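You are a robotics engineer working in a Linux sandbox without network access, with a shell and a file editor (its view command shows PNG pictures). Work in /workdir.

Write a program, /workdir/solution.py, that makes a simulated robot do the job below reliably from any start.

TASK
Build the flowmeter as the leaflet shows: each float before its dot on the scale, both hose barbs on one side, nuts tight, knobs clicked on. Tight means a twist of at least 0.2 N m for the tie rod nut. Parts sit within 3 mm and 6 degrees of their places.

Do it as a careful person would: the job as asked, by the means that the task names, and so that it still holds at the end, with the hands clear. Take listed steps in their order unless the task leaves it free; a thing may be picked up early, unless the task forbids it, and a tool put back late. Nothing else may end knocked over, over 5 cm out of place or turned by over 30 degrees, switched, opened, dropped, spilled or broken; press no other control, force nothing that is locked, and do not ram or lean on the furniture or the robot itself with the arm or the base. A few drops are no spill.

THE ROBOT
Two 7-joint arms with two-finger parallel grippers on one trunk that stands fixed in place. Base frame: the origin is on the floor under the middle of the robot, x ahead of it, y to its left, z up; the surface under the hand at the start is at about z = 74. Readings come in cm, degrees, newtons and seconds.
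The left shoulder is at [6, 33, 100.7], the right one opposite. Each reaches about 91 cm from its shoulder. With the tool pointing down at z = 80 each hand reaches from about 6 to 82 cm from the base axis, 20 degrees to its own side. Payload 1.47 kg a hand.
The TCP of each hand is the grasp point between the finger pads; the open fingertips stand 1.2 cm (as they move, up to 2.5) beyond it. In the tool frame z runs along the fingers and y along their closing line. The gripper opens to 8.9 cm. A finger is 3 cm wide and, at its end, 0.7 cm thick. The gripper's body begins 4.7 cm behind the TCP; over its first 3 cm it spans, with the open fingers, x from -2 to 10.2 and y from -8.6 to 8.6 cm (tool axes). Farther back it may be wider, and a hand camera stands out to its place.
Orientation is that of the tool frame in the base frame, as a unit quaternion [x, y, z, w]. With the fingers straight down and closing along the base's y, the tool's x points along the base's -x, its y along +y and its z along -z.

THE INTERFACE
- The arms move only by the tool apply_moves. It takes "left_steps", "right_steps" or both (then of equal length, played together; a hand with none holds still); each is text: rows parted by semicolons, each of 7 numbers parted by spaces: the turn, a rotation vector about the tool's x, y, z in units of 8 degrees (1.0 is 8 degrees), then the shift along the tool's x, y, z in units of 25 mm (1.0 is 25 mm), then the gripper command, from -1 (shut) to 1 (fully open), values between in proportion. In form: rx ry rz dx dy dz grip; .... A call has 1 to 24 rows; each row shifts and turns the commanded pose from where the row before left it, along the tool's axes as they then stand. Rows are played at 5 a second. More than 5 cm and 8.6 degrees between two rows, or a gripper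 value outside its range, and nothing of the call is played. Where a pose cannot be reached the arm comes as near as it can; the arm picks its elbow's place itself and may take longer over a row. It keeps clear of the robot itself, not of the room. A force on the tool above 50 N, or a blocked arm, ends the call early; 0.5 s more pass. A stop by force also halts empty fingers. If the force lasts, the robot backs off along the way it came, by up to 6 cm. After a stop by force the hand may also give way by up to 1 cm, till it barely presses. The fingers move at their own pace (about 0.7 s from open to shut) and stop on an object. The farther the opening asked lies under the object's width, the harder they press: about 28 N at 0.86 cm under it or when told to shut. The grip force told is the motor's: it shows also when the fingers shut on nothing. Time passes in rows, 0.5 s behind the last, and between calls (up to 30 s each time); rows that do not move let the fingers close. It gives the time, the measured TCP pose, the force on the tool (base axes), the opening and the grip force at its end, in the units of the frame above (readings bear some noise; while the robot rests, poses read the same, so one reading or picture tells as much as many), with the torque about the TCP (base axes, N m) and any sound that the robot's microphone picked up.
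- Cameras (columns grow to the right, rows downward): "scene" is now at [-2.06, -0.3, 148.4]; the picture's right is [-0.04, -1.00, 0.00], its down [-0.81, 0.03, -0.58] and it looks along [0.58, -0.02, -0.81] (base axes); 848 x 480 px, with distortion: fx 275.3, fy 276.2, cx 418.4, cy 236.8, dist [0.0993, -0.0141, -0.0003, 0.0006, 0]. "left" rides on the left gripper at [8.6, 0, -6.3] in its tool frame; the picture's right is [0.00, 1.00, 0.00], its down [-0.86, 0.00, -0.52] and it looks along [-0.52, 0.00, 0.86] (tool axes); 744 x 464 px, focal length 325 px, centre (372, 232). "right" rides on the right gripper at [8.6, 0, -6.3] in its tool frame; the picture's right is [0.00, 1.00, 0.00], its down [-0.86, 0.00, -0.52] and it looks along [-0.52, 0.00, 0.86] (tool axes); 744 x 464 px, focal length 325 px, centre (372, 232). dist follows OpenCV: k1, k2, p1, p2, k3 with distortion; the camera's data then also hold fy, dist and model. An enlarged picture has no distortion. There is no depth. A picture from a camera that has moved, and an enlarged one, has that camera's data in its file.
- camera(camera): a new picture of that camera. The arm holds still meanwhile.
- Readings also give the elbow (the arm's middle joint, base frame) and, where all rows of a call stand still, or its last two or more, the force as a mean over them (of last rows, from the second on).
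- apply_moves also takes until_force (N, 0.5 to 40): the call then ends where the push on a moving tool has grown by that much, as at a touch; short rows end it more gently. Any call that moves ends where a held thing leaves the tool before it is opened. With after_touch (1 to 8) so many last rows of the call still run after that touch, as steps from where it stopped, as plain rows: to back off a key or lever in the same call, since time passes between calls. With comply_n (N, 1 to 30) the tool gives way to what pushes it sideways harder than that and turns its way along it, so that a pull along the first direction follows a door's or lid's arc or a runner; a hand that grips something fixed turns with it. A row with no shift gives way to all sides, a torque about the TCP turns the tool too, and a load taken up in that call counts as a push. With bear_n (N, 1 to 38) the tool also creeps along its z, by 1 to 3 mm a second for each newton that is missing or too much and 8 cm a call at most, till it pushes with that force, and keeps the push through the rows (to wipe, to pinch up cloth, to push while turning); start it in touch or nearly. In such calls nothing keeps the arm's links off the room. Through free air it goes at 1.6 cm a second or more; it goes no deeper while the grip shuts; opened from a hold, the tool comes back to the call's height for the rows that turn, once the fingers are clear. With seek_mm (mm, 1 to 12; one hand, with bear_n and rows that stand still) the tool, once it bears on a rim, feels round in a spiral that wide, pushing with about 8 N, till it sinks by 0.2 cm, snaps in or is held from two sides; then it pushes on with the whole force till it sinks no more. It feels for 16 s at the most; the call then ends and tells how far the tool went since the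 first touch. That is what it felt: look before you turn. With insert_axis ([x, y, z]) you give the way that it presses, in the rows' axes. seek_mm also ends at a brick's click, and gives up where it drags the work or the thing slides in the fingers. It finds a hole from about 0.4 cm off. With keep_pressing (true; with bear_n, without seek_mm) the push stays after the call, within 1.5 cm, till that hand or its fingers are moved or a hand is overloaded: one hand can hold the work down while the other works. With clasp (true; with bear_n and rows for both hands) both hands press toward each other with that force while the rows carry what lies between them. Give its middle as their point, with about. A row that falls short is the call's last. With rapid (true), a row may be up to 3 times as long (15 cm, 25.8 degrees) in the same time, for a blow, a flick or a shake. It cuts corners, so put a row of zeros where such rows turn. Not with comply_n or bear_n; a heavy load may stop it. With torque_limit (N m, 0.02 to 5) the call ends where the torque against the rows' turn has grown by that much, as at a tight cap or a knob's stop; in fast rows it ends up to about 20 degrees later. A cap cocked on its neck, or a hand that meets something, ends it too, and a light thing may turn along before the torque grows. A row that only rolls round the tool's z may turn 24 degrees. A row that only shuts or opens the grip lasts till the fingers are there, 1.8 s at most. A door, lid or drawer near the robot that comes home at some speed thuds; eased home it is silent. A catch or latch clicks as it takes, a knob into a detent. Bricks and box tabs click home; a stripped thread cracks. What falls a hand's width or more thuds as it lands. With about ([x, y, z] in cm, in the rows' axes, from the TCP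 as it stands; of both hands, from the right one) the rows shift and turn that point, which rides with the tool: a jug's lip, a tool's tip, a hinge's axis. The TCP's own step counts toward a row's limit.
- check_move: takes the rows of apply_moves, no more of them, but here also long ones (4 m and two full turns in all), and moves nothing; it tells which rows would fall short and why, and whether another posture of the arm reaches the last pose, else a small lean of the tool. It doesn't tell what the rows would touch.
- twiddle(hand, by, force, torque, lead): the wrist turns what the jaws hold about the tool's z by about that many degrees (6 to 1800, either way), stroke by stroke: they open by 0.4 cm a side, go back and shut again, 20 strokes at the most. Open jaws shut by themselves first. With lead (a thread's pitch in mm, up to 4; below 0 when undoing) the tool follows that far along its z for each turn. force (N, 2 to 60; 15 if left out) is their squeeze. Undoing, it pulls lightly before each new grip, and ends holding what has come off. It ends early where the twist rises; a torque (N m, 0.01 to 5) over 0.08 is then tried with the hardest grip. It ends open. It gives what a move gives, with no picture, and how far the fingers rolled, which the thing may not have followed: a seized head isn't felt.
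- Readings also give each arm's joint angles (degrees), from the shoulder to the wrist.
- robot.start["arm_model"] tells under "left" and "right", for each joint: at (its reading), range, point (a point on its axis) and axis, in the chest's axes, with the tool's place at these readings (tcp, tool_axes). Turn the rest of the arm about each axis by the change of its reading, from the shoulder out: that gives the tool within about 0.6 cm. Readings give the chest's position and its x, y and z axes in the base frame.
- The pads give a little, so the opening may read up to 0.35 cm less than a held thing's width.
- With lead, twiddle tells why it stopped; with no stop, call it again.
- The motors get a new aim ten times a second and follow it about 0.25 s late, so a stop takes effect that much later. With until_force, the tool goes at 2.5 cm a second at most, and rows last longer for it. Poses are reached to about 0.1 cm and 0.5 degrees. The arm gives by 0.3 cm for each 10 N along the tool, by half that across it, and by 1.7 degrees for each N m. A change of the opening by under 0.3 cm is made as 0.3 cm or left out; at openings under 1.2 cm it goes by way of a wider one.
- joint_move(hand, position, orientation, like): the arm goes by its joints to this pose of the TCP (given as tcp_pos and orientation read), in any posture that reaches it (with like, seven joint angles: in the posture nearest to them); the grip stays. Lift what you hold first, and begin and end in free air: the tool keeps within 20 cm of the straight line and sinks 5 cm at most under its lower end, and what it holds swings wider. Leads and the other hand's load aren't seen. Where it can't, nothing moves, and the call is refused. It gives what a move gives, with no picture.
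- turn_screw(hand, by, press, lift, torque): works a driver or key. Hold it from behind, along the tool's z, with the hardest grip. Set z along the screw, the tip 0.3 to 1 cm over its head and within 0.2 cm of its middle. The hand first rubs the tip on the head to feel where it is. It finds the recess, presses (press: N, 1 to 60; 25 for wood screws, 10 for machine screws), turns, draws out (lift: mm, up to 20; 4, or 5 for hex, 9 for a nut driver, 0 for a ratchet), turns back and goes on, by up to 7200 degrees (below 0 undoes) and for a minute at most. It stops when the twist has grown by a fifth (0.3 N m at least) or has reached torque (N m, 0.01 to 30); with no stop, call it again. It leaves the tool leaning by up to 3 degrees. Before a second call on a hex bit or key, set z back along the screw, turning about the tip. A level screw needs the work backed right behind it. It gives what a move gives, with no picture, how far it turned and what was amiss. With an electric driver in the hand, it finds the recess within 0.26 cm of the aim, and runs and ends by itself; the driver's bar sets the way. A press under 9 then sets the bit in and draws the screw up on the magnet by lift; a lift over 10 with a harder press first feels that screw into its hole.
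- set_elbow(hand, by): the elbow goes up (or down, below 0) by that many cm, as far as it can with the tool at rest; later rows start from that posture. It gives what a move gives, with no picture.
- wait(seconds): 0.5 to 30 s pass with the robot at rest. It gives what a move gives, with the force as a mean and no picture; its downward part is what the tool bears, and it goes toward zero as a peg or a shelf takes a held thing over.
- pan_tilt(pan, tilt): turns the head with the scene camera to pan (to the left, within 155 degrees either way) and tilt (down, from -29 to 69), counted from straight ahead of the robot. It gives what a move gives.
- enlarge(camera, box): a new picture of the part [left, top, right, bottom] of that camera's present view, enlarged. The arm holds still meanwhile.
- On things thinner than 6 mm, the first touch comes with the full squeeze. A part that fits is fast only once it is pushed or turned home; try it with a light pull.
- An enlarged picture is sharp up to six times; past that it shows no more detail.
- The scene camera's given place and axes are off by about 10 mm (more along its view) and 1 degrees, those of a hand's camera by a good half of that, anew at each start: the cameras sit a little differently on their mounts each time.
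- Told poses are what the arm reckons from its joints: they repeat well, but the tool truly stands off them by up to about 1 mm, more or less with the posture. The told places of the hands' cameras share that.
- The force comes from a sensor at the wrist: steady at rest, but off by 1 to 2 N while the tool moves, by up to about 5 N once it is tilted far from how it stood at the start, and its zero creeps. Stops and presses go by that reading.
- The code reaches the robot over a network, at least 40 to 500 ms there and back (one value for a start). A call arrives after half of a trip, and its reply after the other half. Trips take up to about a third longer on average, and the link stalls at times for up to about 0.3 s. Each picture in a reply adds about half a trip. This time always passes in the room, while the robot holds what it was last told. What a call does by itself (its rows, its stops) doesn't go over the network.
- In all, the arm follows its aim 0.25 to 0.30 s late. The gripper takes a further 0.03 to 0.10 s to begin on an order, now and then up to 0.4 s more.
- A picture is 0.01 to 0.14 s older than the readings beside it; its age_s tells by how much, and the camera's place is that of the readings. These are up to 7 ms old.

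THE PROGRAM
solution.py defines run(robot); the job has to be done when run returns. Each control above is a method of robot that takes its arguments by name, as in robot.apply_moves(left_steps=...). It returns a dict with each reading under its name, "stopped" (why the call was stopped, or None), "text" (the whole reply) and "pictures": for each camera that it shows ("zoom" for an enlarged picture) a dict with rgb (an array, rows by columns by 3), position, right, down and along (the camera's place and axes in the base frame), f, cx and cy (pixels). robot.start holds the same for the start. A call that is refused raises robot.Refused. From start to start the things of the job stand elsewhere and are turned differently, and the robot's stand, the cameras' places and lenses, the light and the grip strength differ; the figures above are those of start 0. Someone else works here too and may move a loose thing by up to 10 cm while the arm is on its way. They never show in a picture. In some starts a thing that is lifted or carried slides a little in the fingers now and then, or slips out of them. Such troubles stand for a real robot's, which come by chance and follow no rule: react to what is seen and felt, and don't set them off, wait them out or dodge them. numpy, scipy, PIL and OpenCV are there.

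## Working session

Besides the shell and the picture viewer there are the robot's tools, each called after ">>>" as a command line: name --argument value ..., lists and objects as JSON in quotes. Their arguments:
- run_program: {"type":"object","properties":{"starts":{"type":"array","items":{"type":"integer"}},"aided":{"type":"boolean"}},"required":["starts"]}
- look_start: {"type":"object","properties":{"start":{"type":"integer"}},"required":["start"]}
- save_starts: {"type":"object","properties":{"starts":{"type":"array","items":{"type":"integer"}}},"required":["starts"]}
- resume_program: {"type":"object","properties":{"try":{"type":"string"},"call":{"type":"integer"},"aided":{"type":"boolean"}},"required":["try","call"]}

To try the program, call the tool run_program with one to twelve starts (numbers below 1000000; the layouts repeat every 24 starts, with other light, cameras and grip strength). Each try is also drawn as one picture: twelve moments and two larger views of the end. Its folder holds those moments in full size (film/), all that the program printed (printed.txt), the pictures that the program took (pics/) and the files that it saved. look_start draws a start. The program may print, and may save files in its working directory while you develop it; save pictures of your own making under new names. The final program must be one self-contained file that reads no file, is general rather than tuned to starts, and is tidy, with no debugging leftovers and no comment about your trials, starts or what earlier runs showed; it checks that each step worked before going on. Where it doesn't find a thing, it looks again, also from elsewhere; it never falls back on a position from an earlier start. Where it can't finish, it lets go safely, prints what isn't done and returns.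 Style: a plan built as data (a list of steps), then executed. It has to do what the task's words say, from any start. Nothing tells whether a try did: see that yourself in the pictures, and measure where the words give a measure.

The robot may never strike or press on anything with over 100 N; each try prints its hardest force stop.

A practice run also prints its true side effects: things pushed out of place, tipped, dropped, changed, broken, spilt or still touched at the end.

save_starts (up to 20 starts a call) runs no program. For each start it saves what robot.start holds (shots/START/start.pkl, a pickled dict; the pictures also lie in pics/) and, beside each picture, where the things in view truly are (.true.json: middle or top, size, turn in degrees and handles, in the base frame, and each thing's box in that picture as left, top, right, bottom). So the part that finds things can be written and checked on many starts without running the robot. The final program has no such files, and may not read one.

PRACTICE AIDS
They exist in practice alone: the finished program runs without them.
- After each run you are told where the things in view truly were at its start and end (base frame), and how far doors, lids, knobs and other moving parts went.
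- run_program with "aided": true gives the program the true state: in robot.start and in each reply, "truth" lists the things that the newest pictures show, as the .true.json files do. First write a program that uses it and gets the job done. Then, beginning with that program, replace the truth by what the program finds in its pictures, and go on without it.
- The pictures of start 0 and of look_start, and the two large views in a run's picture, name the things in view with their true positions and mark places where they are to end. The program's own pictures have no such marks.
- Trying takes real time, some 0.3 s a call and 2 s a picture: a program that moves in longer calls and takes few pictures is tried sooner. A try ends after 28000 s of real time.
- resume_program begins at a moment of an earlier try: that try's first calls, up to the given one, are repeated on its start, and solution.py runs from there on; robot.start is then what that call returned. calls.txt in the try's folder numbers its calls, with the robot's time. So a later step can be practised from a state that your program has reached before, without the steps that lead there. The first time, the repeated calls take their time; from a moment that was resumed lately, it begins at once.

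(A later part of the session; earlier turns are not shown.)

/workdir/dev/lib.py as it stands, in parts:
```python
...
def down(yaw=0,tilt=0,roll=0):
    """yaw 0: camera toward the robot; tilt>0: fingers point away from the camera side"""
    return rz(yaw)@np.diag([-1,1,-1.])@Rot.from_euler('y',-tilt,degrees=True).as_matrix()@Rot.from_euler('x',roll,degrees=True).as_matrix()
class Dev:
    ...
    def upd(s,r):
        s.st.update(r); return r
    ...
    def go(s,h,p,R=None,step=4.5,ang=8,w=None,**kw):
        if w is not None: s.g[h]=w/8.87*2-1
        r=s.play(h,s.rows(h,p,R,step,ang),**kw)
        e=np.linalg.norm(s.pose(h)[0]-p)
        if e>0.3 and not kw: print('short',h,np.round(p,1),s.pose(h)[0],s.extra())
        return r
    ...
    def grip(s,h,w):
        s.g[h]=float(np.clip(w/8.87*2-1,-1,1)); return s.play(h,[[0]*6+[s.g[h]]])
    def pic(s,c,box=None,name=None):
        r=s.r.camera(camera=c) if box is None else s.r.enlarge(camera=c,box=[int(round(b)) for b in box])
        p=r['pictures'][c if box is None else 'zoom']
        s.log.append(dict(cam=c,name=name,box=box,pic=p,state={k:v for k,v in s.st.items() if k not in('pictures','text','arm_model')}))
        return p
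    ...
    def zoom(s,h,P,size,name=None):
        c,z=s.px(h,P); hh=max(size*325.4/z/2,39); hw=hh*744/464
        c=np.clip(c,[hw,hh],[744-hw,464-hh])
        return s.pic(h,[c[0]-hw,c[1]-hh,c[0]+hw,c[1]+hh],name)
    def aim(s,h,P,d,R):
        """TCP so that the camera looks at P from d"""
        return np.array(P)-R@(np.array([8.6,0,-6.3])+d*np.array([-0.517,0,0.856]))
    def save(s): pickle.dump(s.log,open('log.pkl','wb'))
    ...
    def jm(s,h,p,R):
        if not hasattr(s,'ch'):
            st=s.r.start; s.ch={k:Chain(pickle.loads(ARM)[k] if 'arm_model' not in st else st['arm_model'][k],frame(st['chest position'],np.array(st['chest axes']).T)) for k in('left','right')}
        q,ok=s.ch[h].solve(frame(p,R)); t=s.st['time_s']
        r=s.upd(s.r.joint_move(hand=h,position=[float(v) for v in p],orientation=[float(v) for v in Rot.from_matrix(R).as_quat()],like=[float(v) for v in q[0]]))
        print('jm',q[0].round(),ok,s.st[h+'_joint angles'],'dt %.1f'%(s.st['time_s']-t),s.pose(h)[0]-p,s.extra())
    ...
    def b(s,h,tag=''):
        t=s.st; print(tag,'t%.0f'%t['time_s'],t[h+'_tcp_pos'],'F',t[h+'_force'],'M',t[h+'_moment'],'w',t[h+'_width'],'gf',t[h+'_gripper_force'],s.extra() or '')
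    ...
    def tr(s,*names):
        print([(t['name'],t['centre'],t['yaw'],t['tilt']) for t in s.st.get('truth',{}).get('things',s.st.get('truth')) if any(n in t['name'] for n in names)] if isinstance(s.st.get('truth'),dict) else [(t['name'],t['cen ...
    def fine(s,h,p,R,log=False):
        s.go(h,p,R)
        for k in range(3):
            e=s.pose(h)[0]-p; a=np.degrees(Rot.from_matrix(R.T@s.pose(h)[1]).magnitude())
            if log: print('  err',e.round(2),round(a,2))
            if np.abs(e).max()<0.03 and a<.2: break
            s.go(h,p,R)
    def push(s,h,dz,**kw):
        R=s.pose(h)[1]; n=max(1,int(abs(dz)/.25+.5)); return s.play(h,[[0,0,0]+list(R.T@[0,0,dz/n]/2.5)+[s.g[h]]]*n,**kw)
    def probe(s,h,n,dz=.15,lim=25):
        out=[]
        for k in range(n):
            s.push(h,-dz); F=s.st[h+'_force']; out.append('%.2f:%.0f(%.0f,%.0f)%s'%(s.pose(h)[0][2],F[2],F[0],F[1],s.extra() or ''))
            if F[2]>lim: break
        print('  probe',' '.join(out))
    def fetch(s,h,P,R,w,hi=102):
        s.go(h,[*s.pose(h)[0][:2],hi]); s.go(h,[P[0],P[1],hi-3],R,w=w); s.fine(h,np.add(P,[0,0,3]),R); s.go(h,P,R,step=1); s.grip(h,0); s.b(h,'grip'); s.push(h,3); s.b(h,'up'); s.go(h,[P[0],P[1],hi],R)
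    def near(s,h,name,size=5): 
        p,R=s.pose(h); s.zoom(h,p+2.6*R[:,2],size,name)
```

View /workdir/tmp/a.png

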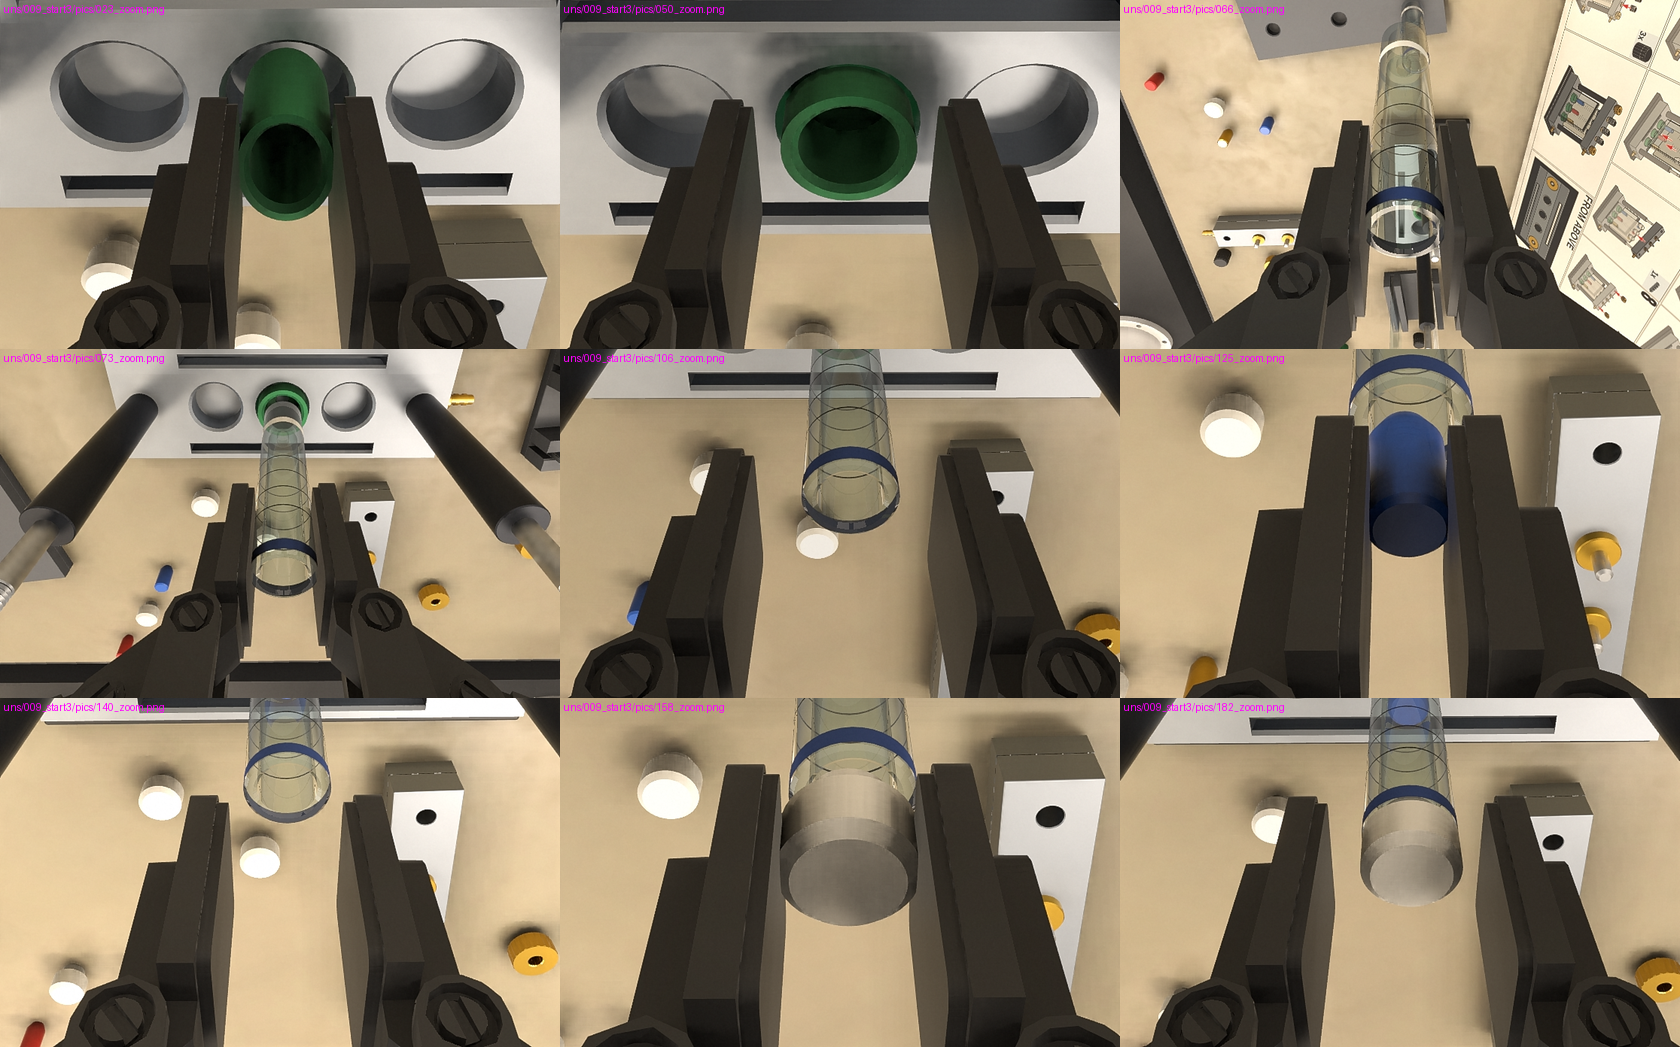

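```bash
cd /workdir; tail -1 runs/009_start3/calls.txt; python3 - <<'E'
import pickle
st=pickle.load(open('shots/3/start.pkl','rb'))
open('dev/arm.py','w').write('ARM=%r\n'%pickle.dumps(st['arm_model']))
E
cat > dev/e6.py <<'E'
def run(robot):
    d=Dev(robot); L='left'; H='right'; B=np.array([53.68,1.82,74])
    print(robot.start.keys())
    d.go(L,[40,35,104],down(180))
    d.jm(H,[42,-25,102],down(180))
    for R,dist in ((down(180,-30),28),(down(96,-10),28),(down(96,25),28),(down(150,10),28)):
        P=[53,-21.5,78]; p=d.aim(H,P,dist,R); d.go(H,[p[0],p[1],max(p[2],96)],R); d.zoom(H,P,18,'stand')
    d.fetch(H,[55.8,-21.2,85.2-1.2+2.48],down(96),2,104); d.near(H,'plate',14)
    R=down(90); d.go(H,B+[2.7,0,30],R); d.fine(H,B+[2.7,0,3.35+.4+9.4+2.48],R); d.near(H,'plate',14)
    d.probe(H,16,lim=6); d.grip(H,1.0); d.b(H); d.push(H,3); d.tr('plate'); d.near(H,'plate',14); d.tr('plate')
    d.fetch(H,[50.2,-21.8,85.2-1.2+2.48],down(96),2,104); d.near(H,'guard',14)
    d.go(H,B+[-2.7,0,30],R); d.fine(H,B+[-2.7,0,3.35+.4+9.4+2.48],R)
    d.probe(H,16,lim=6); d.grip(H,1.0); d.b(H); d.push(H,3); d.near(H,'guard',14); d.tr('guard')
    d.fetch(H,[36.32,-5.0,74+.6+2.47],down(181.7),5,102); d.near(H,'block',14)
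    R=down(270.1); d.go(H,B+[0,0,28],R); d.fine(H,B+[0,0,16.2+.4+3.07],R); d.near(H,'block',14)
    d.push(H,-2.4,until_force=5); d.b(H); d.probe(H,14,lim=12); d.grip(H,4); d.b(H); d.push(H,3);  d.near(H,'block',14); d.tr('block')
    R=down(180)
    d.fetch(H,[32.88,-12.69,74+.25+2.5],R,4,100); d.near(H,'nut',5)
    d.go(H,B+[0,-8,26],R); d.fine(H,B+[0,-8,16.2+.4+2.75],R); d.near(H,'nut',5)
    d.probe(H,14,lim=5); d.near(H,'nut',5)
    for k in range(3):
        d.upd(robot.twiddle(hand=H,by=720,force=20,torque=0.3,lead=1.25)); d.b(H,'tw'); print(d.st['text'].split('head pan')[0][-10:],d.st['right_joint angles']); d.near(H,'nut',5)
    d.g[H]=d.st['right_width']/8.87*2-1
    d.push(H,3); d.near(H,'nut',6)
    d.fetch(H,[25.98,-11.05,74+.5+2.5],R,3.5,100); d.near(H,'knob',5)
    d.go(H,B+[0,0,26],R); d.fine(H,B+[0,0,16.5+.4+3],R); d.near(H,'knob',5)
    d.probe(H,26,lim=30); d.near(H,'knob',5)
    d.probe(H,20,dz=-.15,lim=100)
    d.grip(H,3); d.push(H,3); d.near(H,'knob',6)
    d.pic('scene',[380,190,480,270])
    d.save()
E
cat src/01*.py src/05*.py dev/arm.py dev/lib.py dev/e6.py > solution.py
```

```text
152 231.1 s apply_moves
```

```bash
cd /workdir && ls . src dev runs && cat dev/lib.py && cat dev/e6.py
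```

```text
.:
dev
mont.py
pics
runs
shots
solution.py
src
start0
tmp

dev:
an2.py
arm.py
common.py
e1.py
e2.py
e3.py
e4.py
e5.py
e6.py
geo1.py
geo2.py
geo3.py
k1.py
lib.py
tri.py

runs:
003_start0
004_start1
004_start10
004_start15
004_start16
004_start17
004_start18
004_start2
004_start21
004_start23
004_start3
004_start4
004_start7
005_start0
006_start0
007_start3
008_start3
009_start3

src:
01_geometry.py
03_fitting.py
05_kinematics.py
import numpy as np, pickle
from scipy.spatial.transform import Rotation as Rot
Z=np.array([0,0,1.])
def rz(a): return Rot.from_euler('z',a,degrees=True).as_matrix()
def down(yaw=0,tilt=0,roll=0):
    """yaw 0: camera toward the robot; tilt>0: fingers point away from the camera side"""
    return rz(yaw)@np.diag([-1,1,-1.])@Rot.from_euler('y',-tilt,degrees=True).as_matrix()@Rot.from_euler('x',roll,degrees=True).as_matrix()
class Dev:
    def __init__(s,robot):
        s.r=robot; s.st=dict(robot.start); s.g={h:float(np.clip(s.st[h+'_width']/8.87*2-1,-1,1)) for h in('left','right')}; s.n=0; s.log=[]
    def upd(s,r):
        s.st.update(r); return r
    def pose(s,h): return np.array(s.st[h+'_tcp_pos']),Rot.from_quat(s.st[h+'_orientation']).as_matrix()
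    def rows(s,h,p,R,step=4.5,ang=8,g=None):
        p0,R0=s.pose(h)
        if R is None: R=R0
        p=np.array(p,float)
        rv=Rot.from_matrix(R0.T@R).as_rotvec(degrees=True)
        n=int(max(1,np.ceil(np.linalg.norm(p-p0)/step),np.ceil(np.linalg.norm(rv)/ang)))
        out=[];Rk=R0
        for k in range(n):
            d=Rk.T@(p-p0)/n
            out.append(list(rv/n/8)+list(d/2.5)+[s.g[h]])
            Rk=Rk@Rot.from_rotvec(rv/n,degrees=True).as_matrix()
        return out
    def play(s,h,rows,**kw):
        for i in range(0,len(rows),24):
            r=s.upd(s.r.apply_moves(**{h+'_steps':';'.join(' '.join('%.5f'%v for v in row) for row in rows[i:i+24])},**kw))
            if r['stopped']: break
        return r
    def go(s,h,p,R=None,step=4.5,ang=8,w=None,**kw):
        if w is not None: s.g[h]=w/8.87*2-1
        r=s.play(h,s.rows(h,p,R,step,ang),**kw)
        e=np.linalg.norm(s.pose(h)[0]-p)
        if e>0.3 and not kw: print('short',h,np.round(p,1),s.pose(h)[0],s.extra())
        return r
    def by(s,h,d,**kw): return s.go(h,s.pose(h)[0]+d,**kw)
    def grip(s,h,w):
        s.g[h]=float(np.clip(w/8.87*2-1,-1,1)); return s.play(h,[[0]*6+[s.g[h]]])
    def pic(s,c,box=None,name=None):
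        r=s.r.camera(camera=c) if box is None else s.r.enlarge(camera=c,box=[int(round(b)) for b in box])
        p=r['pictures'][c if box is None else 'zoom']
        s.log.append(dict(cam=c,name=name,box=box,pic=p,state={k:v for k,v in s.st.items() if k not in('pictures','text','arm_model')}))
        return p
    def px(s,h,P):
        p,R=s.pose(h); q=R.T@(np.array(P)-p)-[8.6,0,-6.3]
        z=q@[-0.517,0,0.856]
        return np.array([372+325.4*q[1]/z,232+325.4*(q@[-0.856,0,-0.517])/z]),z
    def zoom(s,h,P,size,name=None):
        c,z=s.px(h,P); hh=max(size*325.4/z/2,39); hw=hh*744/464
        c=np.clip(c,[hw,hh],[744-hw,464-hh])
        return s.pic(h,[c[0]-hw,c[1]-hh,c[0]+hw,c[1]+hh],name)
    def aim(s,h,P,d,R):
        """TCP so that the camera looks at P from d"""
        return np.array(P)-R@(np.array([8.6,0,-6.3])+d*np.array([-0.517,0,0.856]))
    def save(s): pickle.dump(s.log,open('log.pkl','wb'))
    def brief(s,h,tag=''):
        t=s.st; print(tag,'t%.1f'%t['time_s'],t[h+'_tcp_pos'],'F',t[h+'_force'],'M',t[h+'_moment'],'w',t[h+'_width'],'gf',t[h+'_gripper_force'],t['stopped'],[l for l in t['text'].split('\n') if not l.startswith(('left','right','time_s','chest','head'))])
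    def jm(s,h,p,R):
        if not hasattr(s,'ch'):
            st=s.r.start; s.ch={k:Chain(pickle.loads(ARM)[k] if 'arm_model' not in st else st['arm_model'][k],frame(st['chest position'],np.array(st['chest axes']).T)) for k in('left','right')}
        q,ok=s.ch[h].solve(frame(p,R)); t=s.st['time_s']
        r=s.upd(s.r.joint_move(hand=h,position=[float(v) for v in p],orientation=[float(v) for v in Rot.from_matrix(R).as_quat()],like=[float(v) for v in q[0]]))
        print('jm',q[0].round(),ok,s.st[h+'_joint angles'],'dt %.1f'%(s.st['time_s']-t),s.pose(h)[0]-p,s.extra())
    def extra(s): return [l[:170] for l in s.st['text'].split('\n') if not l.startswith(('left','right','time_s','chest','head'))]
    def b(s,h,tag=''):
        t=s.st; print(tag,'t%.0f'%t['time_s'],t[h+'_tcp_pos'],'F',t[h+'_force'],'M',t[h+'_moment'],'w',t[h+'_width'],'gf',t[h+'_gripper_force'],s.extra() or '')
    def rest(s,h,tag=''):
        s.upd(s.r.wait(seconds=0.5)); s.b(h,tag)
    def tr(s,*names):
        print([(t['name'],t['centre'],t['yaw'],t['tilt']) for t in s.st.get('truth',{}).get('things',s.st.get('truth')) if any(n in t['name'] for n in names)] if isinstance(s.st.get('truth'),dict) else [(t['name'],t['centre'],t['yaw'],t['tilt']) for t in s.st['truth'] if any(n in t['name'] for n in names)])
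    def fine(s,h,p,R,log=False):
        s.go(h,p,R)
        for k in range(3):
            e=s.pose(h)[0]-p; a=np.degrees(Rot.from_matrix(R.T@s.pose(h)[1]).magnitude())
            if log: print('  err',e.round(2),round(a,2))
            if np.abs(e).max()<0.03 and a<.2: break
            s.go(h,p,R)
    def push(s,h,dz,**kw):
        R=s.pose(h)[1]; n=max(1,int(abs(dz)/.25+.5)); return s.play(h,[[0,0,0]+list(R.T@[0,0,dz/n]/2.5)+[s.g[h]]]*n,**kw)
    def probe(s,h,n,dz=.15,lim=25):
        out=[]
        for k in range(n):
            s.push(h,-dz); F=s.st[h+'_force']; out.append('%.2f:%.0f(%.0f,%.0f)%s'%(s.pose(h)[0][2],F[2],F[0],F[1],s.extra() or ''))
            if F[2]>lim: break
        print('  probe',' '.join(out))
    def fetch(s,h,P,R,w,hi=102):
        s.go(h,[*s.pose(h)[0][:2],hi]); s.go(h,[P[0],P[1],hi-3],R,w=w); s.fine(h,np.add(P,[0,0,3]),R); s.go(h,P,R,step=1); s.grip(h,0); s.b(h,'grip'); s.push(h,3); s.b(h,'up'); s.go(h,[P[0],P[1],hi],R)
    def near(s,h,name,size=5): 
        p,R=s.pose(h); s.zoom(h,p+2.6*R[:,2],size,name)
def run(robot):
    d=Dev(robot); L='left'; H='right'; B=np.array([53.68,1.82,74])
    print(robot.start.keys())
    d.go(L,[40,35,104],down(180))
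    d.jm(H,[42,-25,102],down(180))
    for R,dist in ((down(180,-30),28),(down(96,-10),28),(down(96,25),28),(down(150,10),28)):
        P=[53,-21.5,78]; p=d.aim(H,P,dist,R); d.go(H,[p[0],p[1],max(p[2],96)],R); d.zoom(H,P,18,'stand')
    d.fetch(H,[55.8,-21.2,85.2-1.2+2.48],down(96),2,104); d.near(H,'plate',14)
    R=down(90); d.go(H,B+[2.7,0,30],R); d.fine(H,B+[2.7,0,3.35+.4+9.4+2.48],R); d.near(H,'plate',14)
    d.probe(H,16,lim=6); d.grip(H,1.0); d.b(H); d.push(H,3); d.tr('plate'); d.near(H,'plate',14); d.tr('plate')
    d.fetch(H,[50.2,-21.8,85.2-1.2+2.48],down(96),2,104); d.near(H,'guard',14)
    d.go(H,B+[-2.7,0,30],R); d.fine(H,B+[-2.7,0,3.35+.4+9.4+2.48],R)
    d.probe(H,16,lim=6); d.grip(H,1.0); d.b(H); d.push(H,3); d.near(H,'guard',14); d.tr('guard')
    d.fetch(H,[36.32,-5.0,74+.6+2.47],down(181.7),5,102); d.near(H,'block',14)
    R=down(270.1); d.go(H,B+[0,0,28],R); d.fine(H,B+[0,0,16.2+.4+3.07],R); d.near(H,'block',14)
    d.push(H,-2.4,until_force=5); d.b(H); d.probe(H,14,lim=12); d.grip(H,4); d.b(H); d.push(H,3);  d.near(H,'block',14); d.tr('block')
    R=down(180)
    d.fetch(H,[32.88,-12.69,74+.25+2.5],R,4,100); d.near(H,'nut',5)
    d.go(H,B+[0,-8,26],R); d.fine(H,B+[0,-8,16.2+.4+2.75],R); d.near(H,'nut',5)
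    d.probe(H,14,lim=5); d.near(H,'nut',5)
    for k in range(3):
        d.upd(robot.twiddle(hand=H,by=720,force=20,torque=0.3,lead=1.25)); d.b(H,'tw'); print(d.st['text'].split('head pan')[0][-10:],d.st['right_joint angles']); d.near(H,'nut',5)
    d.g[H]=d.st['right_width']/8.87*2-1
    d.push(H,3); d.near(H,'nut',6)
    d.fetch(H,[25.98,-11.05,74+.5+2.5],R,3.5,100); d.near(H,'knob',5)
    d.go(H,B+[0,0,26],R); d.fine(H,B+[0,0,16.5+.4+3],R); d.near(H,'knob',5)
    d.probe(H,26,lim=30); d.near(H,'knob',5)
    d.probe(H,20,dz=-.15,lim=100)
    d.grip(H,3); d.push(H,3); d.near(H,'knob',6)
    d.pic('scene',[380,190,480,270])
    d.save()
```

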